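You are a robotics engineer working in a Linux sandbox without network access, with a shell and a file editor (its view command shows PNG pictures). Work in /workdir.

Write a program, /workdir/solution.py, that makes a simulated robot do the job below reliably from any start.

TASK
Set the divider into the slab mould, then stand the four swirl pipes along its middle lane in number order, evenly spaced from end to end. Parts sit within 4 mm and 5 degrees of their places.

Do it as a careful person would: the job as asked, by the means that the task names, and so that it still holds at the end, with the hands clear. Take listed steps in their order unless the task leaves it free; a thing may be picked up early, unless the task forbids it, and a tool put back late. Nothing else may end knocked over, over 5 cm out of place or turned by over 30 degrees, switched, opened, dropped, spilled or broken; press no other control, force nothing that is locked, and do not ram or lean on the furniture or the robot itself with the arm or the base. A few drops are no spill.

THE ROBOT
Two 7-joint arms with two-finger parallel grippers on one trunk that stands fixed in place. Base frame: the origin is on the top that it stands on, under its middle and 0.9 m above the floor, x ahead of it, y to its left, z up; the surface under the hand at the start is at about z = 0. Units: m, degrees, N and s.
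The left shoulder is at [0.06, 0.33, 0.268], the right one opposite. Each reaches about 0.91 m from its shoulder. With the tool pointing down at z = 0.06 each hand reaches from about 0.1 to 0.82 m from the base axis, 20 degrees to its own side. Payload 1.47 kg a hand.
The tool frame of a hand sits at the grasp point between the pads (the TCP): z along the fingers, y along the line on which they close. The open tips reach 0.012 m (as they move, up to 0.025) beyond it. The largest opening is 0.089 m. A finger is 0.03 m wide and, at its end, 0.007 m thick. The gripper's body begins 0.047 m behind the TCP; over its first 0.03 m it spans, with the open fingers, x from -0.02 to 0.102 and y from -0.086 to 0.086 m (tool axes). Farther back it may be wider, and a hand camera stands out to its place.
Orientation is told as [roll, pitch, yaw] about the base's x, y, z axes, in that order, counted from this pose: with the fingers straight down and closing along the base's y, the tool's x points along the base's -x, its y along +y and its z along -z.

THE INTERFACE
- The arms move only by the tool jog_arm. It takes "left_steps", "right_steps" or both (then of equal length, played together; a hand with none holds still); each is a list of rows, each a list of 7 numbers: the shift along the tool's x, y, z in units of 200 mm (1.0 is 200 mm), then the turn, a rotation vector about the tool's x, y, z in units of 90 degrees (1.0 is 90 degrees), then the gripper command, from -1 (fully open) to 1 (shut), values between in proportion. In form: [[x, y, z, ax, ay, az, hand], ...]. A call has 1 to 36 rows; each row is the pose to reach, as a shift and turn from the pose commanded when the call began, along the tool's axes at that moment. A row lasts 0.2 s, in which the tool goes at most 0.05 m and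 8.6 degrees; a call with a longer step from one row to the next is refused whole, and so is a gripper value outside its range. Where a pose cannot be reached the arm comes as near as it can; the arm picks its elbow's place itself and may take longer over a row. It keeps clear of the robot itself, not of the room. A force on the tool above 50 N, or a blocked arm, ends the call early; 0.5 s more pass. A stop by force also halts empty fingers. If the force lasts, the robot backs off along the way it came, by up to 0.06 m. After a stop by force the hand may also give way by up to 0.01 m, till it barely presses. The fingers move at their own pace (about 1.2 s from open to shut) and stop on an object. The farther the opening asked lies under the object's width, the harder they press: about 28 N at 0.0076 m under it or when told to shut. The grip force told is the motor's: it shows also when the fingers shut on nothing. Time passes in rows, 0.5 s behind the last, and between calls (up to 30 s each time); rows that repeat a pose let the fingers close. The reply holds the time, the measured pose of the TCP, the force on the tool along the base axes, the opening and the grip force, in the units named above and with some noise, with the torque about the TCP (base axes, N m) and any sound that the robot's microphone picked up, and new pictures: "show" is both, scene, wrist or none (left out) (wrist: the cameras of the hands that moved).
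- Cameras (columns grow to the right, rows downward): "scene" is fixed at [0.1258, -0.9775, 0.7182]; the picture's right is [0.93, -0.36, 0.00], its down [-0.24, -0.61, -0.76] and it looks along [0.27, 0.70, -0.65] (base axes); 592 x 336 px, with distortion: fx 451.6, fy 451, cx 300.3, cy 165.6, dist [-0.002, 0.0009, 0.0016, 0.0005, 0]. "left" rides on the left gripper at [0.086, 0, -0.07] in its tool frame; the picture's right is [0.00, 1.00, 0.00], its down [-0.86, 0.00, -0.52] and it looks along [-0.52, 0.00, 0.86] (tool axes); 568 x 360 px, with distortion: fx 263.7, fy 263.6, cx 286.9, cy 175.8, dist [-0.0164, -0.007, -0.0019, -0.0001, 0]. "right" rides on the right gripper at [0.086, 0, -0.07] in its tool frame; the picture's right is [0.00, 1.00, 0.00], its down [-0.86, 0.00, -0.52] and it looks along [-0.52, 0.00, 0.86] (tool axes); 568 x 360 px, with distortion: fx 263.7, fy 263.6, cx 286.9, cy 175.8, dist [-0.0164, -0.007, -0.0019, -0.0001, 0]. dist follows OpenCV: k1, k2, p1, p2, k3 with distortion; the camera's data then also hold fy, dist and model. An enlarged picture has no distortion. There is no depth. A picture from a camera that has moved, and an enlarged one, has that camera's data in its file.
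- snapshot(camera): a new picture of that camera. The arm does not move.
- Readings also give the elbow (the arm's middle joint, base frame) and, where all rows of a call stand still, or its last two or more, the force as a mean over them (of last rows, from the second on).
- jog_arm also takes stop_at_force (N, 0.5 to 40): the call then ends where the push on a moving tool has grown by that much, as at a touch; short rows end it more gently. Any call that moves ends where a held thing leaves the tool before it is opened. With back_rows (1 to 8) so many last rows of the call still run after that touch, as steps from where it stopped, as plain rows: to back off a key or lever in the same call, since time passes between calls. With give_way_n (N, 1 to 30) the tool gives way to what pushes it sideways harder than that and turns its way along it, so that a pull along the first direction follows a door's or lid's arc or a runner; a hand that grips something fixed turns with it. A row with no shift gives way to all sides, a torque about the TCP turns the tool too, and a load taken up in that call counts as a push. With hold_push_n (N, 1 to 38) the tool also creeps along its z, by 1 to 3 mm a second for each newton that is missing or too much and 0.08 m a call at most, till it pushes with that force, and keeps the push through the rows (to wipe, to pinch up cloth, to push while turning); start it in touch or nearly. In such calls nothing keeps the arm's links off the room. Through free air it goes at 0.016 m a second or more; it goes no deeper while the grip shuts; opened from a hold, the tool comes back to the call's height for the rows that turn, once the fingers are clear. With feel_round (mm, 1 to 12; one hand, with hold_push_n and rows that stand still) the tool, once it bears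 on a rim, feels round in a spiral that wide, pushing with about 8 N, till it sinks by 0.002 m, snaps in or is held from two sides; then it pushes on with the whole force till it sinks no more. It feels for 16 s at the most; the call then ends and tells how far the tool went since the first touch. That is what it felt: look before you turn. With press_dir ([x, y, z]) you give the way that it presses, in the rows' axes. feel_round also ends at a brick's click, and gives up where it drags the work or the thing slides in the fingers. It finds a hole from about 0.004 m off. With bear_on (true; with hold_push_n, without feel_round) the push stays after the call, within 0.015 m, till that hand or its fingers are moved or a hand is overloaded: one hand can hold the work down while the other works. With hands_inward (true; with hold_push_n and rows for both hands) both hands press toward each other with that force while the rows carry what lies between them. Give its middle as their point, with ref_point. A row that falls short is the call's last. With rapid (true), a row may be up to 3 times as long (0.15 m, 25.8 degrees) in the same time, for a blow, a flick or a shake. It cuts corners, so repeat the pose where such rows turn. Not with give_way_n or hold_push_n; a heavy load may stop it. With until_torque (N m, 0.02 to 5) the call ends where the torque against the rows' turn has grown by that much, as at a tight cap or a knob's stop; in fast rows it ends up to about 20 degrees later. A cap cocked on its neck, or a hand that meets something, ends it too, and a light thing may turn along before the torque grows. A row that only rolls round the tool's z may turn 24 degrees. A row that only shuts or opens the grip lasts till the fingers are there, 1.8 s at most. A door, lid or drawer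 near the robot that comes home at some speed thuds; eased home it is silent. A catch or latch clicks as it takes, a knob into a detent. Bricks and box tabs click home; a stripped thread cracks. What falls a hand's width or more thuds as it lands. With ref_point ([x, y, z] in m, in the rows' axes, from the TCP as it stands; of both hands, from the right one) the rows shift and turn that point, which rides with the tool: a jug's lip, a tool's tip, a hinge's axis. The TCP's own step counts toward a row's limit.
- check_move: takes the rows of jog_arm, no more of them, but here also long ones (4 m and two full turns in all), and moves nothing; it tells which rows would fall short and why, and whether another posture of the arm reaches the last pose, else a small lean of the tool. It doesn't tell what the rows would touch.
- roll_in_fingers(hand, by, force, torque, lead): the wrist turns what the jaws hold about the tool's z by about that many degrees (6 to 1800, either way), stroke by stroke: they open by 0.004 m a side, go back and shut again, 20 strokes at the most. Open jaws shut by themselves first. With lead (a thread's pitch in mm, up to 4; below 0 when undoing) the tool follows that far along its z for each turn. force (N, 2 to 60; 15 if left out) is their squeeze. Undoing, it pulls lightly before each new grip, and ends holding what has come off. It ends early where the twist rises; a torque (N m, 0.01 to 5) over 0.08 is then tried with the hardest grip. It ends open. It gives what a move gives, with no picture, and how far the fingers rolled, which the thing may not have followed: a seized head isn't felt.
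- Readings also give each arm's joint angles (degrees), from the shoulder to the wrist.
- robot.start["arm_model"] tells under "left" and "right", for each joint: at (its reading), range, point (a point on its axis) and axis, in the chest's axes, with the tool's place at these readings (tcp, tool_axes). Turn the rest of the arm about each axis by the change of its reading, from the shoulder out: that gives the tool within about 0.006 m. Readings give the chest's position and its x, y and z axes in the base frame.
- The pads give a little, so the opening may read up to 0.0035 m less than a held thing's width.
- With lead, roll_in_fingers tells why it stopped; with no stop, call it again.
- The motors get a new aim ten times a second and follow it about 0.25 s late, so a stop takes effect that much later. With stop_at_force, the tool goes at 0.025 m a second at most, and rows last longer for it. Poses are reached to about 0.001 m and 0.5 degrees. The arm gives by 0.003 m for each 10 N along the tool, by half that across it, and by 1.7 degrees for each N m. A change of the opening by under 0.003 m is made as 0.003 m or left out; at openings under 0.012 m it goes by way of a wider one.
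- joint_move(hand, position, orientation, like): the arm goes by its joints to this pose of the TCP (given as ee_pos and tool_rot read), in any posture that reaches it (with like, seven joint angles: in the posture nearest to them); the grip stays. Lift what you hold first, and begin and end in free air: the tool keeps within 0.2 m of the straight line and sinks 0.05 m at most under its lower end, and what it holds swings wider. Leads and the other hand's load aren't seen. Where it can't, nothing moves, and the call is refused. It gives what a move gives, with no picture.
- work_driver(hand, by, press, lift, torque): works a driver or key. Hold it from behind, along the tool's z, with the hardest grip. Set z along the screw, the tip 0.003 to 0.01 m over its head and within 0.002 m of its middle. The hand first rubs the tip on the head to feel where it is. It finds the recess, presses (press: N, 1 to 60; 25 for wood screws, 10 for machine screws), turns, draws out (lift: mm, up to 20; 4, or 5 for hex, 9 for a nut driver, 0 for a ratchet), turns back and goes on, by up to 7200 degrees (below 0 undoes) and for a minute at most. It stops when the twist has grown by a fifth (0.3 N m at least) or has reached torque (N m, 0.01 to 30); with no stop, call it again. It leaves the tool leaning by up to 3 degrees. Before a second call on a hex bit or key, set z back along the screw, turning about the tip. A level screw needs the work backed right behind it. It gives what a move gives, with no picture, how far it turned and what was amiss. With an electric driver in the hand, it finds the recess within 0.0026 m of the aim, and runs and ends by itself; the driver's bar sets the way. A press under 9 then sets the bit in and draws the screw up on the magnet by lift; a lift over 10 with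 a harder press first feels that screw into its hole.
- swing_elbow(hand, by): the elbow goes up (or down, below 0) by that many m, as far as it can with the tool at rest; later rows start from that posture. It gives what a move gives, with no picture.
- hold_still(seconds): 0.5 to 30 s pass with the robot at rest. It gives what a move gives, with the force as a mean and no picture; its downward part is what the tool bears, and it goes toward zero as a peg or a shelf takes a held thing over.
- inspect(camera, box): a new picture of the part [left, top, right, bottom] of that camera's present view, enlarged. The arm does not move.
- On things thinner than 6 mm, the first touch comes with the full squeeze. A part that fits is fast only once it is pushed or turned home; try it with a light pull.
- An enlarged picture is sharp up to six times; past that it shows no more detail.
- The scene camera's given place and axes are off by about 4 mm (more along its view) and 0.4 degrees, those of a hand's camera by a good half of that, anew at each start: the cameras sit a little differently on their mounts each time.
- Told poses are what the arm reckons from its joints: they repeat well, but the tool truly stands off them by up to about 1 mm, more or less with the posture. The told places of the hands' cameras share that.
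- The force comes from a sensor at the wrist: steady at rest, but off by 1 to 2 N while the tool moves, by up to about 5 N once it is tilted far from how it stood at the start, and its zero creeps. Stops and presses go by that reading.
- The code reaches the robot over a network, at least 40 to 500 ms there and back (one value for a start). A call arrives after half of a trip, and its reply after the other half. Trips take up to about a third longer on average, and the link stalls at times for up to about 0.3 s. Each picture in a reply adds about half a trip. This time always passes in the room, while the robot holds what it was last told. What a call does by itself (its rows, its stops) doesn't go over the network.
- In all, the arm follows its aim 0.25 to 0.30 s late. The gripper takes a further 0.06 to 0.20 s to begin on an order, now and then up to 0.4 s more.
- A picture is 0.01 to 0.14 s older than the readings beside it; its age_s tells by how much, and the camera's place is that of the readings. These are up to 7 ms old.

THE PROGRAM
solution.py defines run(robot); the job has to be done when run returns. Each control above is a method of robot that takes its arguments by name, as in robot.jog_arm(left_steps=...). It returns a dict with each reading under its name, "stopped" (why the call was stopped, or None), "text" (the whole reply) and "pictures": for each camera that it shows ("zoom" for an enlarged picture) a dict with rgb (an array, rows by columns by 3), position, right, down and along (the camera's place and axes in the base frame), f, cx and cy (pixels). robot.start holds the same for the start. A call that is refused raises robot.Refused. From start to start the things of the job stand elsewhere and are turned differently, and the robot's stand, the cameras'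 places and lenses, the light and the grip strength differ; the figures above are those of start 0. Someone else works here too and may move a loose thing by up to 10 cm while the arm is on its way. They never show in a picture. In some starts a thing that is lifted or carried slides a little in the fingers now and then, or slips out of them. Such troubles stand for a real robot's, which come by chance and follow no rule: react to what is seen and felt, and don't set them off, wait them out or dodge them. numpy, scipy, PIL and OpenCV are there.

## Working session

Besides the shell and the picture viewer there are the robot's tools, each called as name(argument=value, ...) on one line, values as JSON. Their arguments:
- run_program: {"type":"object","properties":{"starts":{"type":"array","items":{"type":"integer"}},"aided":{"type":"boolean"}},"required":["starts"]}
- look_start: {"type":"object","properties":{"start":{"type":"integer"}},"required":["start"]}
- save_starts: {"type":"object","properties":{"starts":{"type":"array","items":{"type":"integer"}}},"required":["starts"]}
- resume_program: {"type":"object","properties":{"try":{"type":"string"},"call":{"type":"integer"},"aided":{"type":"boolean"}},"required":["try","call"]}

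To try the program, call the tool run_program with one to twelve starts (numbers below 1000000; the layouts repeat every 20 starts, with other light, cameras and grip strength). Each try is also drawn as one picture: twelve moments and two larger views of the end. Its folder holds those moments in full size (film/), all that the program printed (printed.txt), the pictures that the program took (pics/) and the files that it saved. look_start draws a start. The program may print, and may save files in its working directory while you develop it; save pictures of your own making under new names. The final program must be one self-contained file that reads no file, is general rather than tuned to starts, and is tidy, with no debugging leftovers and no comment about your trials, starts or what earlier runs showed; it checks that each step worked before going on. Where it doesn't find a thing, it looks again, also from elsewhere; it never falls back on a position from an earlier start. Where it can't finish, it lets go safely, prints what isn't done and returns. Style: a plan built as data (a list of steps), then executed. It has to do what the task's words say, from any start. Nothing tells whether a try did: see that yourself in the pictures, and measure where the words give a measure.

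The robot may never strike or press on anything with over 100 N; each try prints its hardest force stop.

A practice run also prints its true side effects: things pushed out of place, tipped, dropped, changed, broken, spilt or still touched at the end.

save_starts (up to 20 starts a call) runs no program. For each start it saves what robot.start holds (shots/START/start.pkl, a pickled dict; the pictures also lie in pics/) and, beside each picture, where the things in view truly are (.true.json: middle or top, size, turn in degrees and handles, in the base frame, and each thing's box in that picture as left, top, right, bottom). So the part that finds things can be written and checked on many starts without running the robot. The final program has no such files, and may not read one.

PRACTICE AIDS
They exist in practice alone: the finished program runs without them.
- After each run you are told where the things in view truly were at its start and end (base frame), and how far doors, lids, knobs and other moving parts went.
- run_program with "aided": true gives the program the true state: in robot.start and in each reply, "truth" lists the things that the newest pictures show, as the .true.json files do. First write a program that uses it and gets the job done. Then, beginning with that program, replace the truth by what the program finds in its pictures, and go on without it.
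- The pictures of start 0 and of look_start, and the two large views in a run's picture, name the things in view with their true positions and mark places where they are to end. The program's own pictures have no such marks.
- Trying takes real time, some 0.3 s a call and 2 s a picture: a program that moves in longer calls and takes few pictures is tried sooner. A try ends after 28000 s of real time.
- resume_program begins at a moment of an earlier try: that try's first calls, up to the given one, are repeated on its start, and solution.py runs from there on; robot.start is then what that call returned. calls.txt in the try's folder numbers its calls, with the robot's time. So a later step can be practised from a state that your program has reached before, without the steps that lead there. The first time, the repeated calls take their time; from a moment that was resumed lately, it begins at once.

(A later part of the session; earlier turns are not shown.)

```bash
cd /workdir && ls && wc -l dev/p*.py && cat dev/p1_geometry.py
```

```text
build.sh
dev
pics
runs
shots
solution.py
start0
tab.py
tmp
  307 dev/p1_geometry.py
  218 dev/p2_vision.py
  127 dev/p3_arm.py
  434 dev/p4_job.py
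 1086 total
"""Set the divider into the slab mould and stand the four swirl pipes along its middle lane.

The right hand does the work and its camera does the looking. Every part is found by fitting
its edges to the pictures. Lengths are in metres, angles in degrees, poses are 4 x 4 matrices.
"""
import copy
import itertools
from collections import namedtuple

import cv2
import numpy as np
from scipy.ndimage import maximum_filter
from scipy.optimize import linear_sum_assignment
from scipy.spatial.transform import Rotation

# The parts. Each has its origin under its middle, x along its length and z up.
MOULD_INSIDE = (0.1272, 0.0910)         # half length and half width within the liner
MOULD_LINER = (0.1295, 0.0935)
MOULD_OUTSIDE = (0.140, 0.105)
MOULD_FLOOR, MOULD_WOOD, MOULD_RIM = 0.011, 0.0725, 0.077
SHEET = 0.003                           # thickness of the divider's walls and end plates
LANE = (0.1225, 0.0255)                 # half length and half width of the middle lane
PLATE_HALF_WIDTH, PLATE_HEIGHT, WALL_HEIGHT = 0.089, 0.100, 0.0845
PIPE_RADIUS, PIPE_BORE, PIPE_LENGTH = 0.021, 0.018, 0.110
DIGIT_BAND = (0.074, 0.099)             # the heights between which a pipe bears its number
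DIGIT_STROKES = {                       # millimetres to the right of the digit's axis and below its top
    1: [(-4.5, 4.2), (0.7, 1.4), (0.7, 15.8), (-4.5, 15.8), (5.0, 15.8)],
    2: [(-4.2, 4.2), (-2.5, 1.7), (0, 1.2), (3, 2), (4.2, 4.7), (3, 7.5), (-2.5, 12), (-4.5, 15.8), (5, 15.8)],
    3: [(-4.2, 4), (-2.5, 1.7), (0, 1.2), (3, 2), (4.2, 4.5), (2.8, 7.3), (-1, 8.2), (3, 9.2), (4.6, 12),
        (3.3, 15), (0, 15.9), (-3, 15.2), (-4.6, 12.7)],
    4: [(3, 16), (3, 1.2), (1.8, 1.2), (-5.3, 12.2), (5.5, 12.2)],
}

# The hand.
SHOULDER = np.array([0.06, -0.33, 0.268])
ARM_LENGTH, WRIST_BEHIND, WRIST_ASIDE = 0.635, 0.247, 0.076
FULL_OPENING = 0.089
CAMERA_AT = np.array([0.086, 0.0, -0.07])
CAMERA_LOOKS = np.array([-0.515, 0.0, 0.857])
FINGERS_DOWN = np.diag([-1.0, 1.0, -1.0, 1.0])

X, Y, Z = np.eye(3)


# ---------------------------------------------------------------- geometry

def shift(x=0.0, y=0.0, z=0.0):
    pose = np.eye(4)
    pose[:3, 3] = x, y, z
    return pose


def turn(axis, degrees):
    pose = np.eye(4)
    pose[:3, :3] = cv2.Rodrigues(np.radians(degrees) * np.asarray(axis, float))[0]
    return pose


def nudge(change):
    """The pose given by a shift and a rotation vector in radians."""
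    pose = shift(*change[:3])
    pose[:3, :3] = cv2.Rodrigues(np.asarray(change[3:], float))[0]
    return pose


def inverse(pose):
    return np.linalg.inv(pose)


def carried(pose, points):
    return points @ pose[:3, :3].T + pose[:3, 3]


def unit(vectors):
    return vectors / np.maximum(np.linalg.norm(vectors, axis=-1, keepdims=True), 1e-12)


def wrapped(degrees, about=0.0):
    return (degrees - about + 180.0) % 360.0 - 180.0 + about


def heading(pose):
    """How far a roughly upright pose is turned about the vertical."""
    return np.degrees(np.arctan2(pose[1, 0] - pose[0, 1], pose[0, 0] + pose[1, 1]))


def lean(pose):
    return np.degrees(np.arccos(np.clip(pose[2, 2], -1.0, 1.0)))


def raised(pose, height):
    """The same pose at another height."""
    return shift(z=height - pose[2, 3]) @ pose


def apart(first, second):
    """The distance and the angle between two poses."""
    change = inverse(first) @ second
    return np.linalg.norm(change[:3, 3]), np.degrees(Rotation.from_matrix(change[:3, :3]).magnitude())


def blend(first, second, share):
    change = inverse(first) @ second
    return first @ nudge(share * np.r_[change[:3, 3], Rotation.from_matrix(change[:3, :3]).as_rotvec()])


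def near(first, second, distance, angle):
    return bool(np.all(np.array(apart(first, second)) < (distance, angle)))


def tool_pose(position, yaw, pitch=0.0):
    """Fingers down at a heading; a positive pitch brings the camera's view toward the vertical."""
    return shift(*position) @ turn(Z, yaw) @ turn(Y, pitch) @ FINGERS_DOWN


def boxes_hide(boxes, eye, points):
    """Which points lie behind one of the boxes (low corner, high corner), seen from the eye."""
    rays = np.where(np.abs(points - eye) < 1e-9, 1e-9, points - eye)
    hidden = np.zeros(len(points), bool)
    for low, high in boxes:
        near, far = (low + 0.0003 - eye) / rays, (high - 0.0003 - eye) / rays
        enters, leaves = np.minimum(near, far).max(1), np.maximum(near, far).min(1)
        hidden |= (enters < leaves) & (enters < 1.0) & (leaves > 0.0)
    return hidden


def mirrored(low, high, axis):
    """A box and its mirror image along an axis."""
    low, high, flip = np.array(low), np.array(high), 1.0 - 2.0 * axis
    return [(low, high), (np.minimum(low * flip, high * flip), np.maximum(low * flip, high * flip))]


def fingertip(opening):
    """How far the fingertips reach beyond the grasp point."""
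    return 0.025 - 0.013 * (opening / FULL_OPENING) ** 2


def finger_boxes(opening):
    half, tip = opening / 2, fingertip(opening)
    return (mirrored([-0.016, half, tip - 0.025], [0.016, half + 0.009, tip], Y)
            + mirrored([-0.017, half, tip - 0.045], [0.017, half + 0.018, tip - 0.025], Y)
            + mirrored([-0.020, half, -0.080], [0.020, half + 0.042, tip - 0.045], Y))


def clearance(tool, opening, points):
    """The least gap between the points and the hand, on its way straight down to this pose."""
    boxes = finger_boxes(opening) + [([-0.022, -0.086, -0.077], [0.102, 0.086, -0.047]),
                                     ([-0.048, -0.086, -0.250], [0.110, 0.086, -0.077])]
    seen = carried(inverse(tool), np.vstack([points - z * Z for z in (0.0, 0.02, 0.04, 0.07)]))
    return min(np.linalg.norm(seen - np.clip(seen, low, high), axis=1).min() for low, high in boxes)


# ---------------------------------------------------------------- the parts

BRIGHTNESS, BLUE, WOOD = range(3)
CHANNELS = np.array([[1 / 3, 1 / 3, 1 / 3], [0.0, 0.0, 1.0], [1.0, 0.0, -1.0]], np.float32)

# Points on edges, the edges' directions, the side on which the channel is higher (zero: either).
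Edges = namedtuple("Edges", "points tangents higher channel")


def joined(pieces):
    return Edges(*map(np.concatenate, zip(*pieces)))


def line(start, end, higher=0 * X, channel=BRIGHTNESS):
    start, end = np.array(start), np.array(end)
    count = int(np.linalg.norm(end - start) / 0.004)
    points = start + np.outer((np.arange(count) + 0.5) / count, end - start)
    return Edges(points, np.tile(unit(end - start), (count, 1)), np.tile(higher, (count, 1)),
                 np.full(count, channel))


def rectangle(half, z, outward, channel):
    """The sides of a level rectangle, short of its corners."""
    a, b = half
    return joined([side for s in (-1, 1) for side in (
        line([0.008 - a, s * b, z], [a - 0.008, s * b, z], outward * s * Y, channel),
        line([s * a, 0.008 - b, z], [s * a, b - 0.008, z], outward * s * X, channel))])


def circle(radius, z, outward=0.0, angles=np.arange(0.0, 360.0, 7.5)):
    spokes = np.outer(np.cos(np.radians(angles)), X) + np.outer(np.sin(np.radians(angles)), Y)
    return Edges(radius * spokes + z * Z, np.cross(Z, spokes), outward * spokes,
                 np.full(len(angles), BRIGHTNESS))


class Part:
    """A thing at a pose; the subclasses give its shape in its own frame."""
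    boxes = []
    support = 0.0                       # the share of its edges that the last fit found

    def __init__(self, pose):
        self.pose = pose

    def at(self, pose):
        other = copy.copy(self)
        other.pose = pose
        return other

    @property
    def middle(self):
        return carried(self.pose, self.height / 2 * Z)

    def hides(self, eye, points):
        back = inverse(self.pose)
        return boxes_hide(self.boxes, carried(back, eye), carried(back, points))

    def cloud(self):
        """Points that fill the part, for keeping clear of it."""
        grids = [np.meshgrid(*(np.linspace(a, b, int((b - a) / 0.008) + 2) for a, b in zip(*box)))
                 for box in self.boxes]
        return carried(self.pose, np.vstack([np.reshape(grid, (3, -1)).T for grid in grids]))


class Mould(Part):
    name, height, sure = "mould", MOULD_RIM, 0.4
    boxes = (mirrored([MOULD_INSIDE[0], -MOULD_OUTSIDE[1], 0], [*MOULD_OUTSIDE, MOULD_WOOD], X)
             + mirrored([-MOULD_OUTSIDE[0], MOULD_INSIDE[1], 0], [*MOULD_OUTSIDE, MOULD_WOOD], Y))
    outline = joined([rectangle(MOULD_INSIDE, MOULD_RIM, 1, BRIGHTNESS),
                      rectangle(MOULD_LINER, MOULD_RIM, -1, BLUE),
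                      rectangle(MOULD_OUTSIDE, MOULD_WOOD, -1, WOOD)])

    def edges(self, eye):
        return self.outline


class Divider(Part):
    name, height, sure = "divider", PLATE_HEIGHT, 0.45
    width, opening = 2 * (LANE[1] + SHEET), FULL_OPENING
    boxes = (mirrored([LANE[0], -PLATE_HALF_WIDTH, 0], [LANE[0] + SHEET, PLATE_HALF_WIDTH, PLATE_HEIGHT], X)
             + mirrored([-LANE[0], LANE[1], 0], [LANE[0], LANE[1] + SHEET, WALL_HEIGHT], Y))
    outline = joined([edge for s in (-1, 1) for out, side in ((0.0, s), (SHEET, -s)) for edge in (
        line([s * (LANE[0] + out), -0.085, PLATE_HEIGHT], [s * (LANE[0] + out), 0.085, PLATE_HEIGHT], side * X),
        line([-0.116, s * (LANE[1] + out), WALL_HEIGHT], [0.116, s * (LANE[1] + out), WALL_HEIGHT], side * Y))])
    feet = joined([edge for s in (-1, 1) for edge in (
        line([s * LANE[0], -0.022, 0], [s * LANE[0], 0.022, 0]),
        line([-0.116, s * LANE[1], 0], [0.116, s * LANE[1], 0]))])

    def close_up(self):
        """Points round the foot of the far end plate, which tells the divider's place lengthwise."""
        return carried(self.pose, np.array([[LANE[0], -0.03, 0.01], [LANE[0], 0.03, -0.03]]))

    def edges(self, eye):
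        """The top edges, and from close by also the middle lane's lower edges."""
        return joined([self.outline, self.feet]) if eye[2] < 0.18 else self.outline


class Pipe(Part):
    name, height, sure = "pipe", PIPE_LENGTH, 0.65
    width, opening = 2 * PIPE_RADIUS, 0.052
    outline = joined([circle(PIPE_RADIUS, PIPE_LENGTH), circle(PIPE_BORE, PIPE_LENGTH)])
    lying_outline = rectangle((PIPE_LENGTH / 2, PIPE_RADIUS), PIPE_RADIUS, 0, BRIGHTNESS)
    number = None

    @property
    def lying(self):
        return 45 < lean(self.pose) < 135

    def close_up(self):
        return self.cloud()

    def edges(self, eye):
        """The two flanks, and at each end the whole rim or the arc that faces the eye."""
        facing = np.degrees(np.arctan2(eye[1], eye[0]))
        spread = np.degrees(np.arccos(PIPE_RADIUS / max(np.hypot(*eye[:2]), PIPE_RADIUS)))
        pieces = []
        if spread > 30:
            for foot in circle(PIPE_RADIUS, 0.0, angles=[facing - spread, facing + spread]).points:
                pieces.append(line(foot + 0.004 * Z, foot + (PIPE_LENGTH - 0.004) * Z))
        for z, in_view in ((0.0, eye[2] < 0.0), (PIPE_LENGTH, eye[2] > PIPE_LENGTH)):
            if in_view:
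                pieces += [circle(PIPE_RADIUS, z), circle(PIPE_BORE, z)]
            elif spread > 30:
                pieces.append(circle(PIPE_RADIUS, z, angles=facing + np.arange(7.5 - spread, spread, 7.5)))
        return joined(pieces)

    def hides(self, eye, points):
        back = inverse(self.pose)
        eye, rays = carried(back, eye), (points - eye) @ back[:3, :3].T + 1e-9
        ends = np.sort((np.array([0.0005, PIPE_LENGTH - 0.0005]) - eye[2]) / rays[:, 2:], axis=1)
        first, last = np.maximum(ends[:, 0], 0.0), np.minimum(ends[:, 1], 1.0)
        nearest = np.clip(-(rays[:, :2] @ eye[:2]) / (rays[:, :2] ** 2).sum(1), first, last)
        miss = np.linalg.norm(eye[:2] + nearest[:, None] * rays[:, :2], axis=1)
        return (first < last) & (miss < PIPE_RADIUS - 0.0005)

    def cloud(self):
        rings = [circle(PIPE_RADIUS, z, angles=np.arange(0, 360, 15)).points
                 for z in np.linspace(0, PIPE_LENGTH, 14)]
        return carried(self.pose, np.vstack(rings))




def upended(pose):
    """The pose of a pipe that fills the same room with its ends swapped."""
    return pose @ shift(z=PIPE_LENGTH) @ turn(X, 180)


def lying_at(spot, yaw):
    """The pose of a pipe that lies on the bench with its top end toward a heading."""
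    return shift(*spot[:2], PIPE_RADIUS) @ turn(Z, yaw) @ turn(Y, 90) @ shift(z=-PIPE_LENGTH / 2)


def pointing(pose):
    """The heading of a lying pipe's top end."""
    return np.degrees(np.arctan2(pose[1, 2], pose[0, 2]))
```

```bash
cd /workdir && cat dev/p2_vision.py dev/p3_arm.py
```

```text
# ---------------------------------------------------------------- seeing

class View:
    """A picture of the hand camera. `mount` is the correction of the camera's told place."""

    def __init__(self, picture, tool, opening, mount):
        self.tool, self.opening, self.mount = tool, opening, mount
        self.told = shift(*picture["position"])
        self.told[:3, :3] = Rotation.from_matrix(
            np.column_stack([picture["right"], picture["down"], picture["along"]])).as_matrix()
        self.f = picture["f"]
        self.centre = np.array([picture["cx"], picture["cy"]]) - 0.5
        self.size = np.array(picture["rgb"].shape[1::-1])
        light = np.log(cv2.GaussianBlur(picture["rgb"].astype(np.float32), (0, 0), 0.9) + 12.0)
        self.channels = np.ascontiguousarray(light @ CHANNELS.T)

    @property
    def eye(self):
        return carried(self.told, self.mount[:3])

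    def project(self, points, change=0.0):
        """The points' pixels and the pixels per metre there."""
        seen = carried(inverse(self.told @ nudge(self.mount + change)), points)
        scale = self.f / np.maximum(seen[..., 2], 0.005)
        return seen[..., :2] * scale[..., None] + self.centre, scale

    def sample(self, pixels):
        pixels = np.clip(pixels, -10, 2000).astype(np.float32)
        return cv2.remap(self.channels, pixels, None, cv2.INTER_LINEAR, borderMode=cv2.BORDER_REPLICATE)

    def shows(self, points, things=()):
        """Which points are in the picture and behind neither the fingers nor one of the things."""
        pixels = self.project(points)[0]
        shown = ((pixels > 3) & (pixels < self.size - 4)).all(1)
        back = inverse(self.tool)
        fingers = [(low - 0.001, high + 0.002) for low, high in finger_boxes(self.opening)]
        shown[shown] = ~boxes_hide(fingers, carried(back, self.eye), carried(back, points[shown]))
        for thing in things:
            shown[shown] = ~thing.hides(self.eye, points[shown])
        return shown


Match = namedtuple("Match", "view points tangents normals pixels found")
EDGE_CONTRAST = 0.008


def match_edges(part, view, reach, others):
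    """Looks across each visible edge of the part, up to `reach` away, for that edge in the picture."""
    edges = part.edges(carried(inverse(part.pose), view.eye))
    shown = view.shows(carried(part.pose, edges.points), [part, *others])
    if shown.sum() < 3:
        return None
    points, tangents, higher, channel = (field[shown] for field in edges)
    pixels, scale = view.project(carried(part.pose, points))
    along = unit(view.project(carried(part.pose, points + 1e-4 * tangents))[0] - pixels)
    normals = along[:, ::-1] * [-1, 1]
    sense = np.sign(((view.project(carried(part.pose, points + 1e-4 * higher))[0] - pixels) * normals).sum(1))

    steps = np.linspace(-1.0, 1.0, 41)
    span = np.maximum(reach * scale, 2.5)
    probes = pixels[:, None] + (span[:, None] * steps)[..., None] * normals[:, None]
    slope = sum(side * view.sample(probes + side * normals[:, None] + aside * along[:, None])
                for side in (-1, 1) for aside in (-2, 0, 2)) / 6
    rows = np.arange(len(points))
    slope = slope[rows, :, channel]
    slope = np.where(sense[:, None] == 0, np.abs(slope), slope * sense[:, None])
    before, here, after = slope[:, :-2], slope[:, 1:-1], slope[:, 2:]
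    peaks = (here >= before) & (here > after) & (here > EDGE_CONTRAST)
    best = (peaks * np.sqrt(np.abs(here)) * np.exp(-steps[1:-1] ** 2)).argmax(1)
    before, here, after = before[rows, best], here[rows, best], after[rows, best]
    between = np.clip((after - before) / np.maximum(2 * (2 * here - before - after), 1e-9), -0.5, 0.5)
    offsets = span * (steps[best + 1] + between * (steps[1] - steps[0]))
    return Match(view, points, tangents, normals, pixels + offsets[:, None] * normals, peaks[rows, best])


def misses(match, pose, change=0.0):
    """How far, in metres, the edges at this pose lie from the matched ones, and the size of a pixel."""
    pixels, scale = match.view.project(carried(pose, match.points), change)
    return ((pixels - match.pixels) * match.normals).sum(1) / scale, 1 / scale


def freedom(shifts, turns):
    return np.r_[shifts, np.radians(turns)]


ON_A_SURFACE = freedom([0.003, 0.003, 1e-5], [1e-3, 1e-3, 3.0])
IN_THE_FINGERS = freedom([0.004, 0.001, 0.008], [0.5, 3.0, 0.5])
MOUNT_PLAY = freedom([0.0015, 0.0015, 0.003], [0.2, 0.2, 0.2])


def fit(part, views, others=(), play=ON_A_SURFACE, frame=None, reach=0.008):
    """A copy of the part, moved until its edges lie on those in the views.

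    `play` says how far it may plausibly shift and turn about the axes of `frame` (else level ones).
    Its support is the share of edges found, in the direction where that share is smallest.
    """
    part = part.at(part.pose)
    part.support = 0.0
    frame = shift(*part.middle) if frame is None else frame
    within, change = inverse(frame) @ part.pose, np.zeros(6)
    for span in np.geomspace(reach, 0.0012, 5):
        matches = [m for m in (match_edges(part, view, span, others) for view in views) if m]
        if not matches:
            return part
        change = solve(lambda c: [misses(m, frame @ nudge(c) @ within) for m in matches],
                       matches, change, play, span)
        part.pose = frame @ nudge(change) @ within
    miss, pixel = np.hstack([misses(m, part.pose) for m in matches])
    agree = np.hstack([m.found for m in matches]) & (np.abs(miss) < np.maximum(0.0007, 1.5 * pixel))
    directions = np.vstack([m.tangents for m in matches]) ** 2
    overall = agree.sum() / max(len(agree), 30)
    part.support = min(overall, *((agree @ directions + 6 * overall) / (directions.sum(0) + 6)))
    return part


def solve(errors, matches, values, play, span):
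    """Robust Gauss-Newton steps; a picture counts as no more than a dozen independent readings."""
    trust = np.hstack([m.found * min(1.0, 12 / len(m.found)) for m in matches]) / 0.0003 ** 2
    for _ in range(3):
        miss, pixel = np.hstack(errors(values))
        slopes = np.column_stack([(np.hstack(errors(values + step))[0] - miss) / 1e-5
                                  for step in 1e-5 * np.eye(len(values))])
        weights = trust / (1 + (miss / np.maximum(span / 2, 1.2 * pixel)) ** 2) ** 2
        values = values - np.linalg.solve((slopes.T * weights) @ slopes + np.diag(play ** -2.0),
                                          slopes.T @ (weights * miss) + values / play ** 2)
    return values


def calibrate(sightings, mount, things):
    """Corrects the camera's mount so that all views of each part agree: (part, views) pairs."""
    play = np.hstack([MOUNT_PLAY] + [freedom([0.02, 0.02, 0.0003], [0.05, 0.05, 10])] * len(sightings))
    values = np.r_[mount, np.zeros(6 * len(sightings))]
    frames = [part.pose for part, _ in sightings]
    for span in (0.006, 0.004, 0.003, 0.002, 0.0012):
        pairs = [(k, match_edges(part, view, span, [t for t in things if t is not part]))
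                 for k, (part, views) in enumerate(sightings) for view in views]
        pairs = [(k, m) for k, m in pairs if m]
        values = solve(lambda v: [misses(m, frames[k] @ nudge(v[6 * k + 6:6 * k + 12]), v[:6] - mount)
                                  for k, m in pairs], [m for _, m in pairs], values, play, span)
        mount[:] = values[:6]
        for k, (part, _) in enumerate(sightings):
            part.pose = frames[k] @ nudge(values[6 * k + 6:6 * k + 12] * [1, 1, 0, 0, 0, 1])


def edge_map(views, xs, ys, z, things=()):
    """The edges that the views agree on at one height, as complex numbers of doubled direction."""
    grid = np.stack([*np.meshgrid(xs, ys), np.full((len(ys), len(xs)), z)], -1)
    total, count = 0j, 0.0
    for view in views:
        shown = view.shows(grid.reshape(-1, 3), things).reshape(grid.shape[:2])
        down, across = np.gradient(view.sample(view.project(grid)[0])[..., BRIGHTNESS])
        slope = across + 1j * down
        total = total + shown * slope ** 2 / (np.abs(slope) ** 2 + 0.04 ** 2)
        count = count + shown
    both = (total / np.maximum(count, min(len(views), 2))).astype(np.complex64)
    both = both.view(np.float32).reshape(*both.shape, 2)
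    return cv2.GaussianBlur(both, (0, 0), 0.8) - cv2.GaussianBlur(both, (0, 0), 5.0)


def likely_poses(outline, floor, yaws, views, area, count, things=()):
    """Slides a level outline over the area (left, right, low, high) and lists where it fits best."""
    cell = 0.002
    xs, ys = np.arange(area[0], area[1], cell), np.arange(area[2], area[3], cell)
    heights = np.round(outline.points[:, 2], 4)
    maps = {z: edge_map(views, xs, ys, floor + z, things) for z in set(heights)}
    half = int(np.hypot(*outline.points[:, :2].T).max() / cell) + 2
    scores = np.zeros((len(yaws), len(ys), len(xs)), np.float32)
    for score, yaw in zip(scores, yaws):
        cells = np.round(carried(turn(Z, yaw), outline.points) / cell).astype(int) + half
        doubled = -(carried(turn(Z, yaw), outline.tangents) @ [1, 1j, 0]) ** 2
        for z, (k, component) in itertools.product(maps, enumerate((doubled.real, doubled.imag))):
            kernel = np.zeros((2 * half + 1,) * 2, np.float32)
            np.add.at(kernel, (cells[heights == z, 1], cells[heights == z, 0]), component[heights == z])
            score += cv2.filter2D(np.ascontiguousarray(maps[z][..., k]), -1, kernel,
                                  borderType=cv2.BORDER_CONSTANT)
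    best = scores.max(0)
    rows, columns = np.nonzero((best == maximum_filter(best, 11)) & (best > 0))
    return [shift(xs[columns[k]], ys[rows[k]], floor) @ turn(Z, yaws[scores[:, rows[k], columns[k]].argmax()])
            for k in np.argsort(-best[rows, columns])[:count]]




def digit_picture(strokes):
    """A digit in ink, at two cells to the millimetre."""
    paper = np.zeros((210, 160), np.float32)
    cv2.polylines(paper, [np.round(10 * np.add(strokes, (8, 2))).astype(np.int32)], False, 1.0, 30)
    return cv2.GaussianBlur(cv2.resize(paper, None, fx=0.2, fy=0.2, interpolation=cv2.INTER_AREA), (0, 0), 1.0)


def read_number(pipe, view, things):
    """Unrolls the pipe's wall and compares it with the digits, either way up.

    A number that is plainly read is noted, and the pose is turned so that it is on the +y side.
    """
    angles = np.arange(0.0, 410.0, np.degrees(0.0005 / PIPE_RADIUS))
    wall = np.array([circle(PIPE_RADIUS, z, angles=angles).points for z in np.arange(*DIGIT_BAND, 0.0005)[::-1]])
    readings = []
    for pose in (pipe.pose, upended(pipe.pose)):
        points = carried(pose, wall)
        shown = view.shows(points.reshape(-1, 3), things).reshape(wall.shape[:2])
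        shown &= faces(wall, carried(inverse(pose), view.eye), 70)
        ink = -view.sample(view.project(points)[0])[..., BRIGHTNESS]
        for number, strokes in DIGIT_STROKES.items():
            digit = digit_picture(strokes)
            seen = cv2.matchTemplate(shown.astype(np.float32), np.ones_like(digit), cv2.TM_CCORR) / digit.size
            dark = cv2.matchTemplate(ink, digit, cv2.TM_CCOEFF) / (digit.var() * digit.size)
            likeness = cv2.matchTemplate(ink, digit, cv2.TM_CCOEFF_NORMED) * (seen > 0.97) * (dark > 0.25)
            angle = angles[likeness.max(0).argmax() + digit.shape[1] // 2]
            readings.append((likeness.max(), number, pose @ turn(Z, angle - 90)))
    (second, _, _), (best, number, pose) = sorted(readings, key=lambda reading: reading[0])[-2:]
    if best > 0.8 and best > second + 0.1:
        pipe.number, pipe.pose = number, pose


def faces(wall, eye, within):
    """Which points of a pipe's wall are turned toward the eye, in the pipe's frame."""
    return (unit(wall[..., :2]) * unit(eye[:2] - wall[..., :2])).sum(-1) > np.cos(np.radians(within))
# ---------------------------------------------------------------- the hand

class Setback(Exception):
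    """A step did not work out as it should; it may be tried again."""


class Dropped(Setback):
    """The thing that was carried has left the fingers."""


class Hand:
    """Moves one hand to poses in the base frame, and takes pictures with its camera."""

    def __init__(self, robot, side, mid_yaw):
        self.robot, self.side = robot, side
        self.mid_yaw = mid_yaw          # the heading in the middle of the wrist's range
        self.command = -1.0
        self.holding = False
        self.mount = np.zeros(6)
        self.lens = robot.start["pictures"][side]
        self.note(robot.start)
        self.aim = self.pose            # the pose last commanded; the arm scatters a little about it

    def note(self, reply):
        self.pose = shift(*reply[self.side + "_ee_pos"])
        self.pose[:3, :3] = Rotation.from_euler("xyz", reply[self.side + "_tool_rot"], degrees=True).as_matrix()
        self.pose = self.pose @ FINGERS_DOWN
        self.opening = reply[self.side + "_grip_width"]

    @property
    def position(self):
        return self.pose[:3, 3]

    def path(self, start, goal, step):
        """Poses along the straight way, eased at both ends; the wrist turns within its range."""
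        yaws = [wrapped(heading(pose @ FINGERS_DOWN), self.mid_yaw) for pose in (start, goal)]
        tilts = [(turn(Z, -yaw) @ pose)[:3, :3] for yaw, pose in zip(yaws, (start, goal))]
        tilting = Rotation.from_matrix(tilts[0].T @ tilts[1]).as_rotvec(degrees=True)
        way = goal[:3, 3] - start[:3, 3]
        rows = max(np.linalg.norm(way) / step, (abs(yaws[1] - yaws[0]) + np.linalg.norm(tilting)) / 8.0)
        speeds = np.r_[0.5, np.ones(int(rows)), 0.5] if rows > 1 else np.ones(1)
        poses = []
        for share in np.cumsum(speeds) / speeds.sum():
            pose = shift(*(start[:3, 3] + share * way)) @ turn(Z, yaws[0] + share * (yaws[1] - yaws[0]))
            pose[:3, :3] = pose[:3, :3] @ tilts[0] @ turn(tilting, share)[:3, :3]
            poses.append(pose)
        return poses

    def row(self, pose):
        change = inverse(self.aim) @ pose
        twist = Rotation.from_matrix(change[:3, :3]).as_rotvec(degrees=True)
        return [*map(float, change[:3, 3] / 0.2), *map(float, twist / 90), self.command]

    def play(self, poses, **options):
        """Runs through up to 36 poses and returns why the arm stopped early, if it did."""
        reply = self.robot.jog_arm(**{self.side + "_steps": [self.row(pose) for pose in poses]}, **options)
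        self.note(reply)
        arrived = not reply["stopped"] and near(poses[-1], self.pose, 0.0025, 1.5)
        self.aim = blend(poses[-1], self.pose, 0.2) if arrived else self.pose
        if self.holding and (self.opening < 0.03 or "left the tool" in (reply["stopped"] or "")):
            self.holding = False
            raise Dropped("it slipped out of the fingers")
        return reply["stopped"]

    def move(self, goal, step=0.035):
        """Goes to a pose through free air."""
        poses = self.path(self.aim, goal, step)
        if len(poses) > 36:
            self.move(poses[len(poses) // 2], step)
            poses = self.path(self.aim, goal, step)[:36]
        stopped = self.play(poses)
        if stopped:
            raise Setback(stopped)

    def rise(self, height, step=0.03):
        if self.position[2] < height - 0.002:
            self.move(raised(self.aim, height), step)

    def feel(self, goal, force):
        """Goes slowly toward a pose; True if it touched something on the way."""
        return self.play(self.path(self.aim, goal, 0.02), stop_at_force=force) is not None

    def set_opening(self, opening):
        self.holding = False
        command = float(np.clip(1 - 2 * opening / FULL_OPENING, -1, 1))
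        if command != self.command:
            self.command = command
            self.play([self.aim] * 2)

    def grip(self, width):
        """Shuts the fingers on a thing of this width."""
        self.command = 1.0
        self.play([self.aim] * 2)
        if abs(self.opening - width) > 0.005:
            raise Setback("the fingers did not close on it")
        self.holding = True

    def look(self, around=None):
        """A picture of the whole view, or one enlarged to the given points."""
        size = np.array(self.lens["rgb"].shape[1::-1])
        middle, half = size / 2, size / 2
        if around is not None:
            seen = carried(inverse(self.pose), around) - CAMERA_AT
            depth = np.maximum(seen @ CAMERA_LOOKS, 0.005)
            pixels = (np.column_stack([seen @ Y, seen @ np.cross(CAMERA_LOOKS, Y)]) / depth[:, None]
                      * self.lens["f"] + [self.lens["cx"], self.lens["cy"]])
            low, high = np.clip(pixels.min(0) - 8, 0, size), np.clip(pixels.max(0) + 8, 0, size)
            half = size / 2 * max(((high - low) / size).max(), 0.2)
            middle = np.clip((low + high) / 2, half, size - half)
        box = [int(round(edge)) for edge in np.r_[middle - half, middle + half]]
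        picture = self.robot.inspect(camera=self.side, box=box)["pictures"]["zoom"]
        return View(picture, self.pose, self.opening, self.mount)


def viewpoint(eye, yaw, pitch=0.0):
    """The tool pose that has the camera at `eye`."""
    return tool_pose(eye, yaw, pitch) @ shift(*-CAMERA_AT)




def comfortable(tool):
    """Whether the right arm takes this pose without stretching, cramping or over-twisting."""
    shoulder = carried(inverse(tool), SHOULDER)
    stretch = np.hypot(shoulder[2] + WRIST_BEHIND, np.hypot(*shoulder[:2]) - WRIST_ASIDE)
    room = min(np.hypot(*(point - SHOULDER)[:2]) for point in carried(tool, np.array([0 * X, CAMERA_AT])))
    return stretch < ARM_LENGTH and room > 0.17 and 40 <= heading(tool @ FINGERS_DOWN) % 360 <= 280
```

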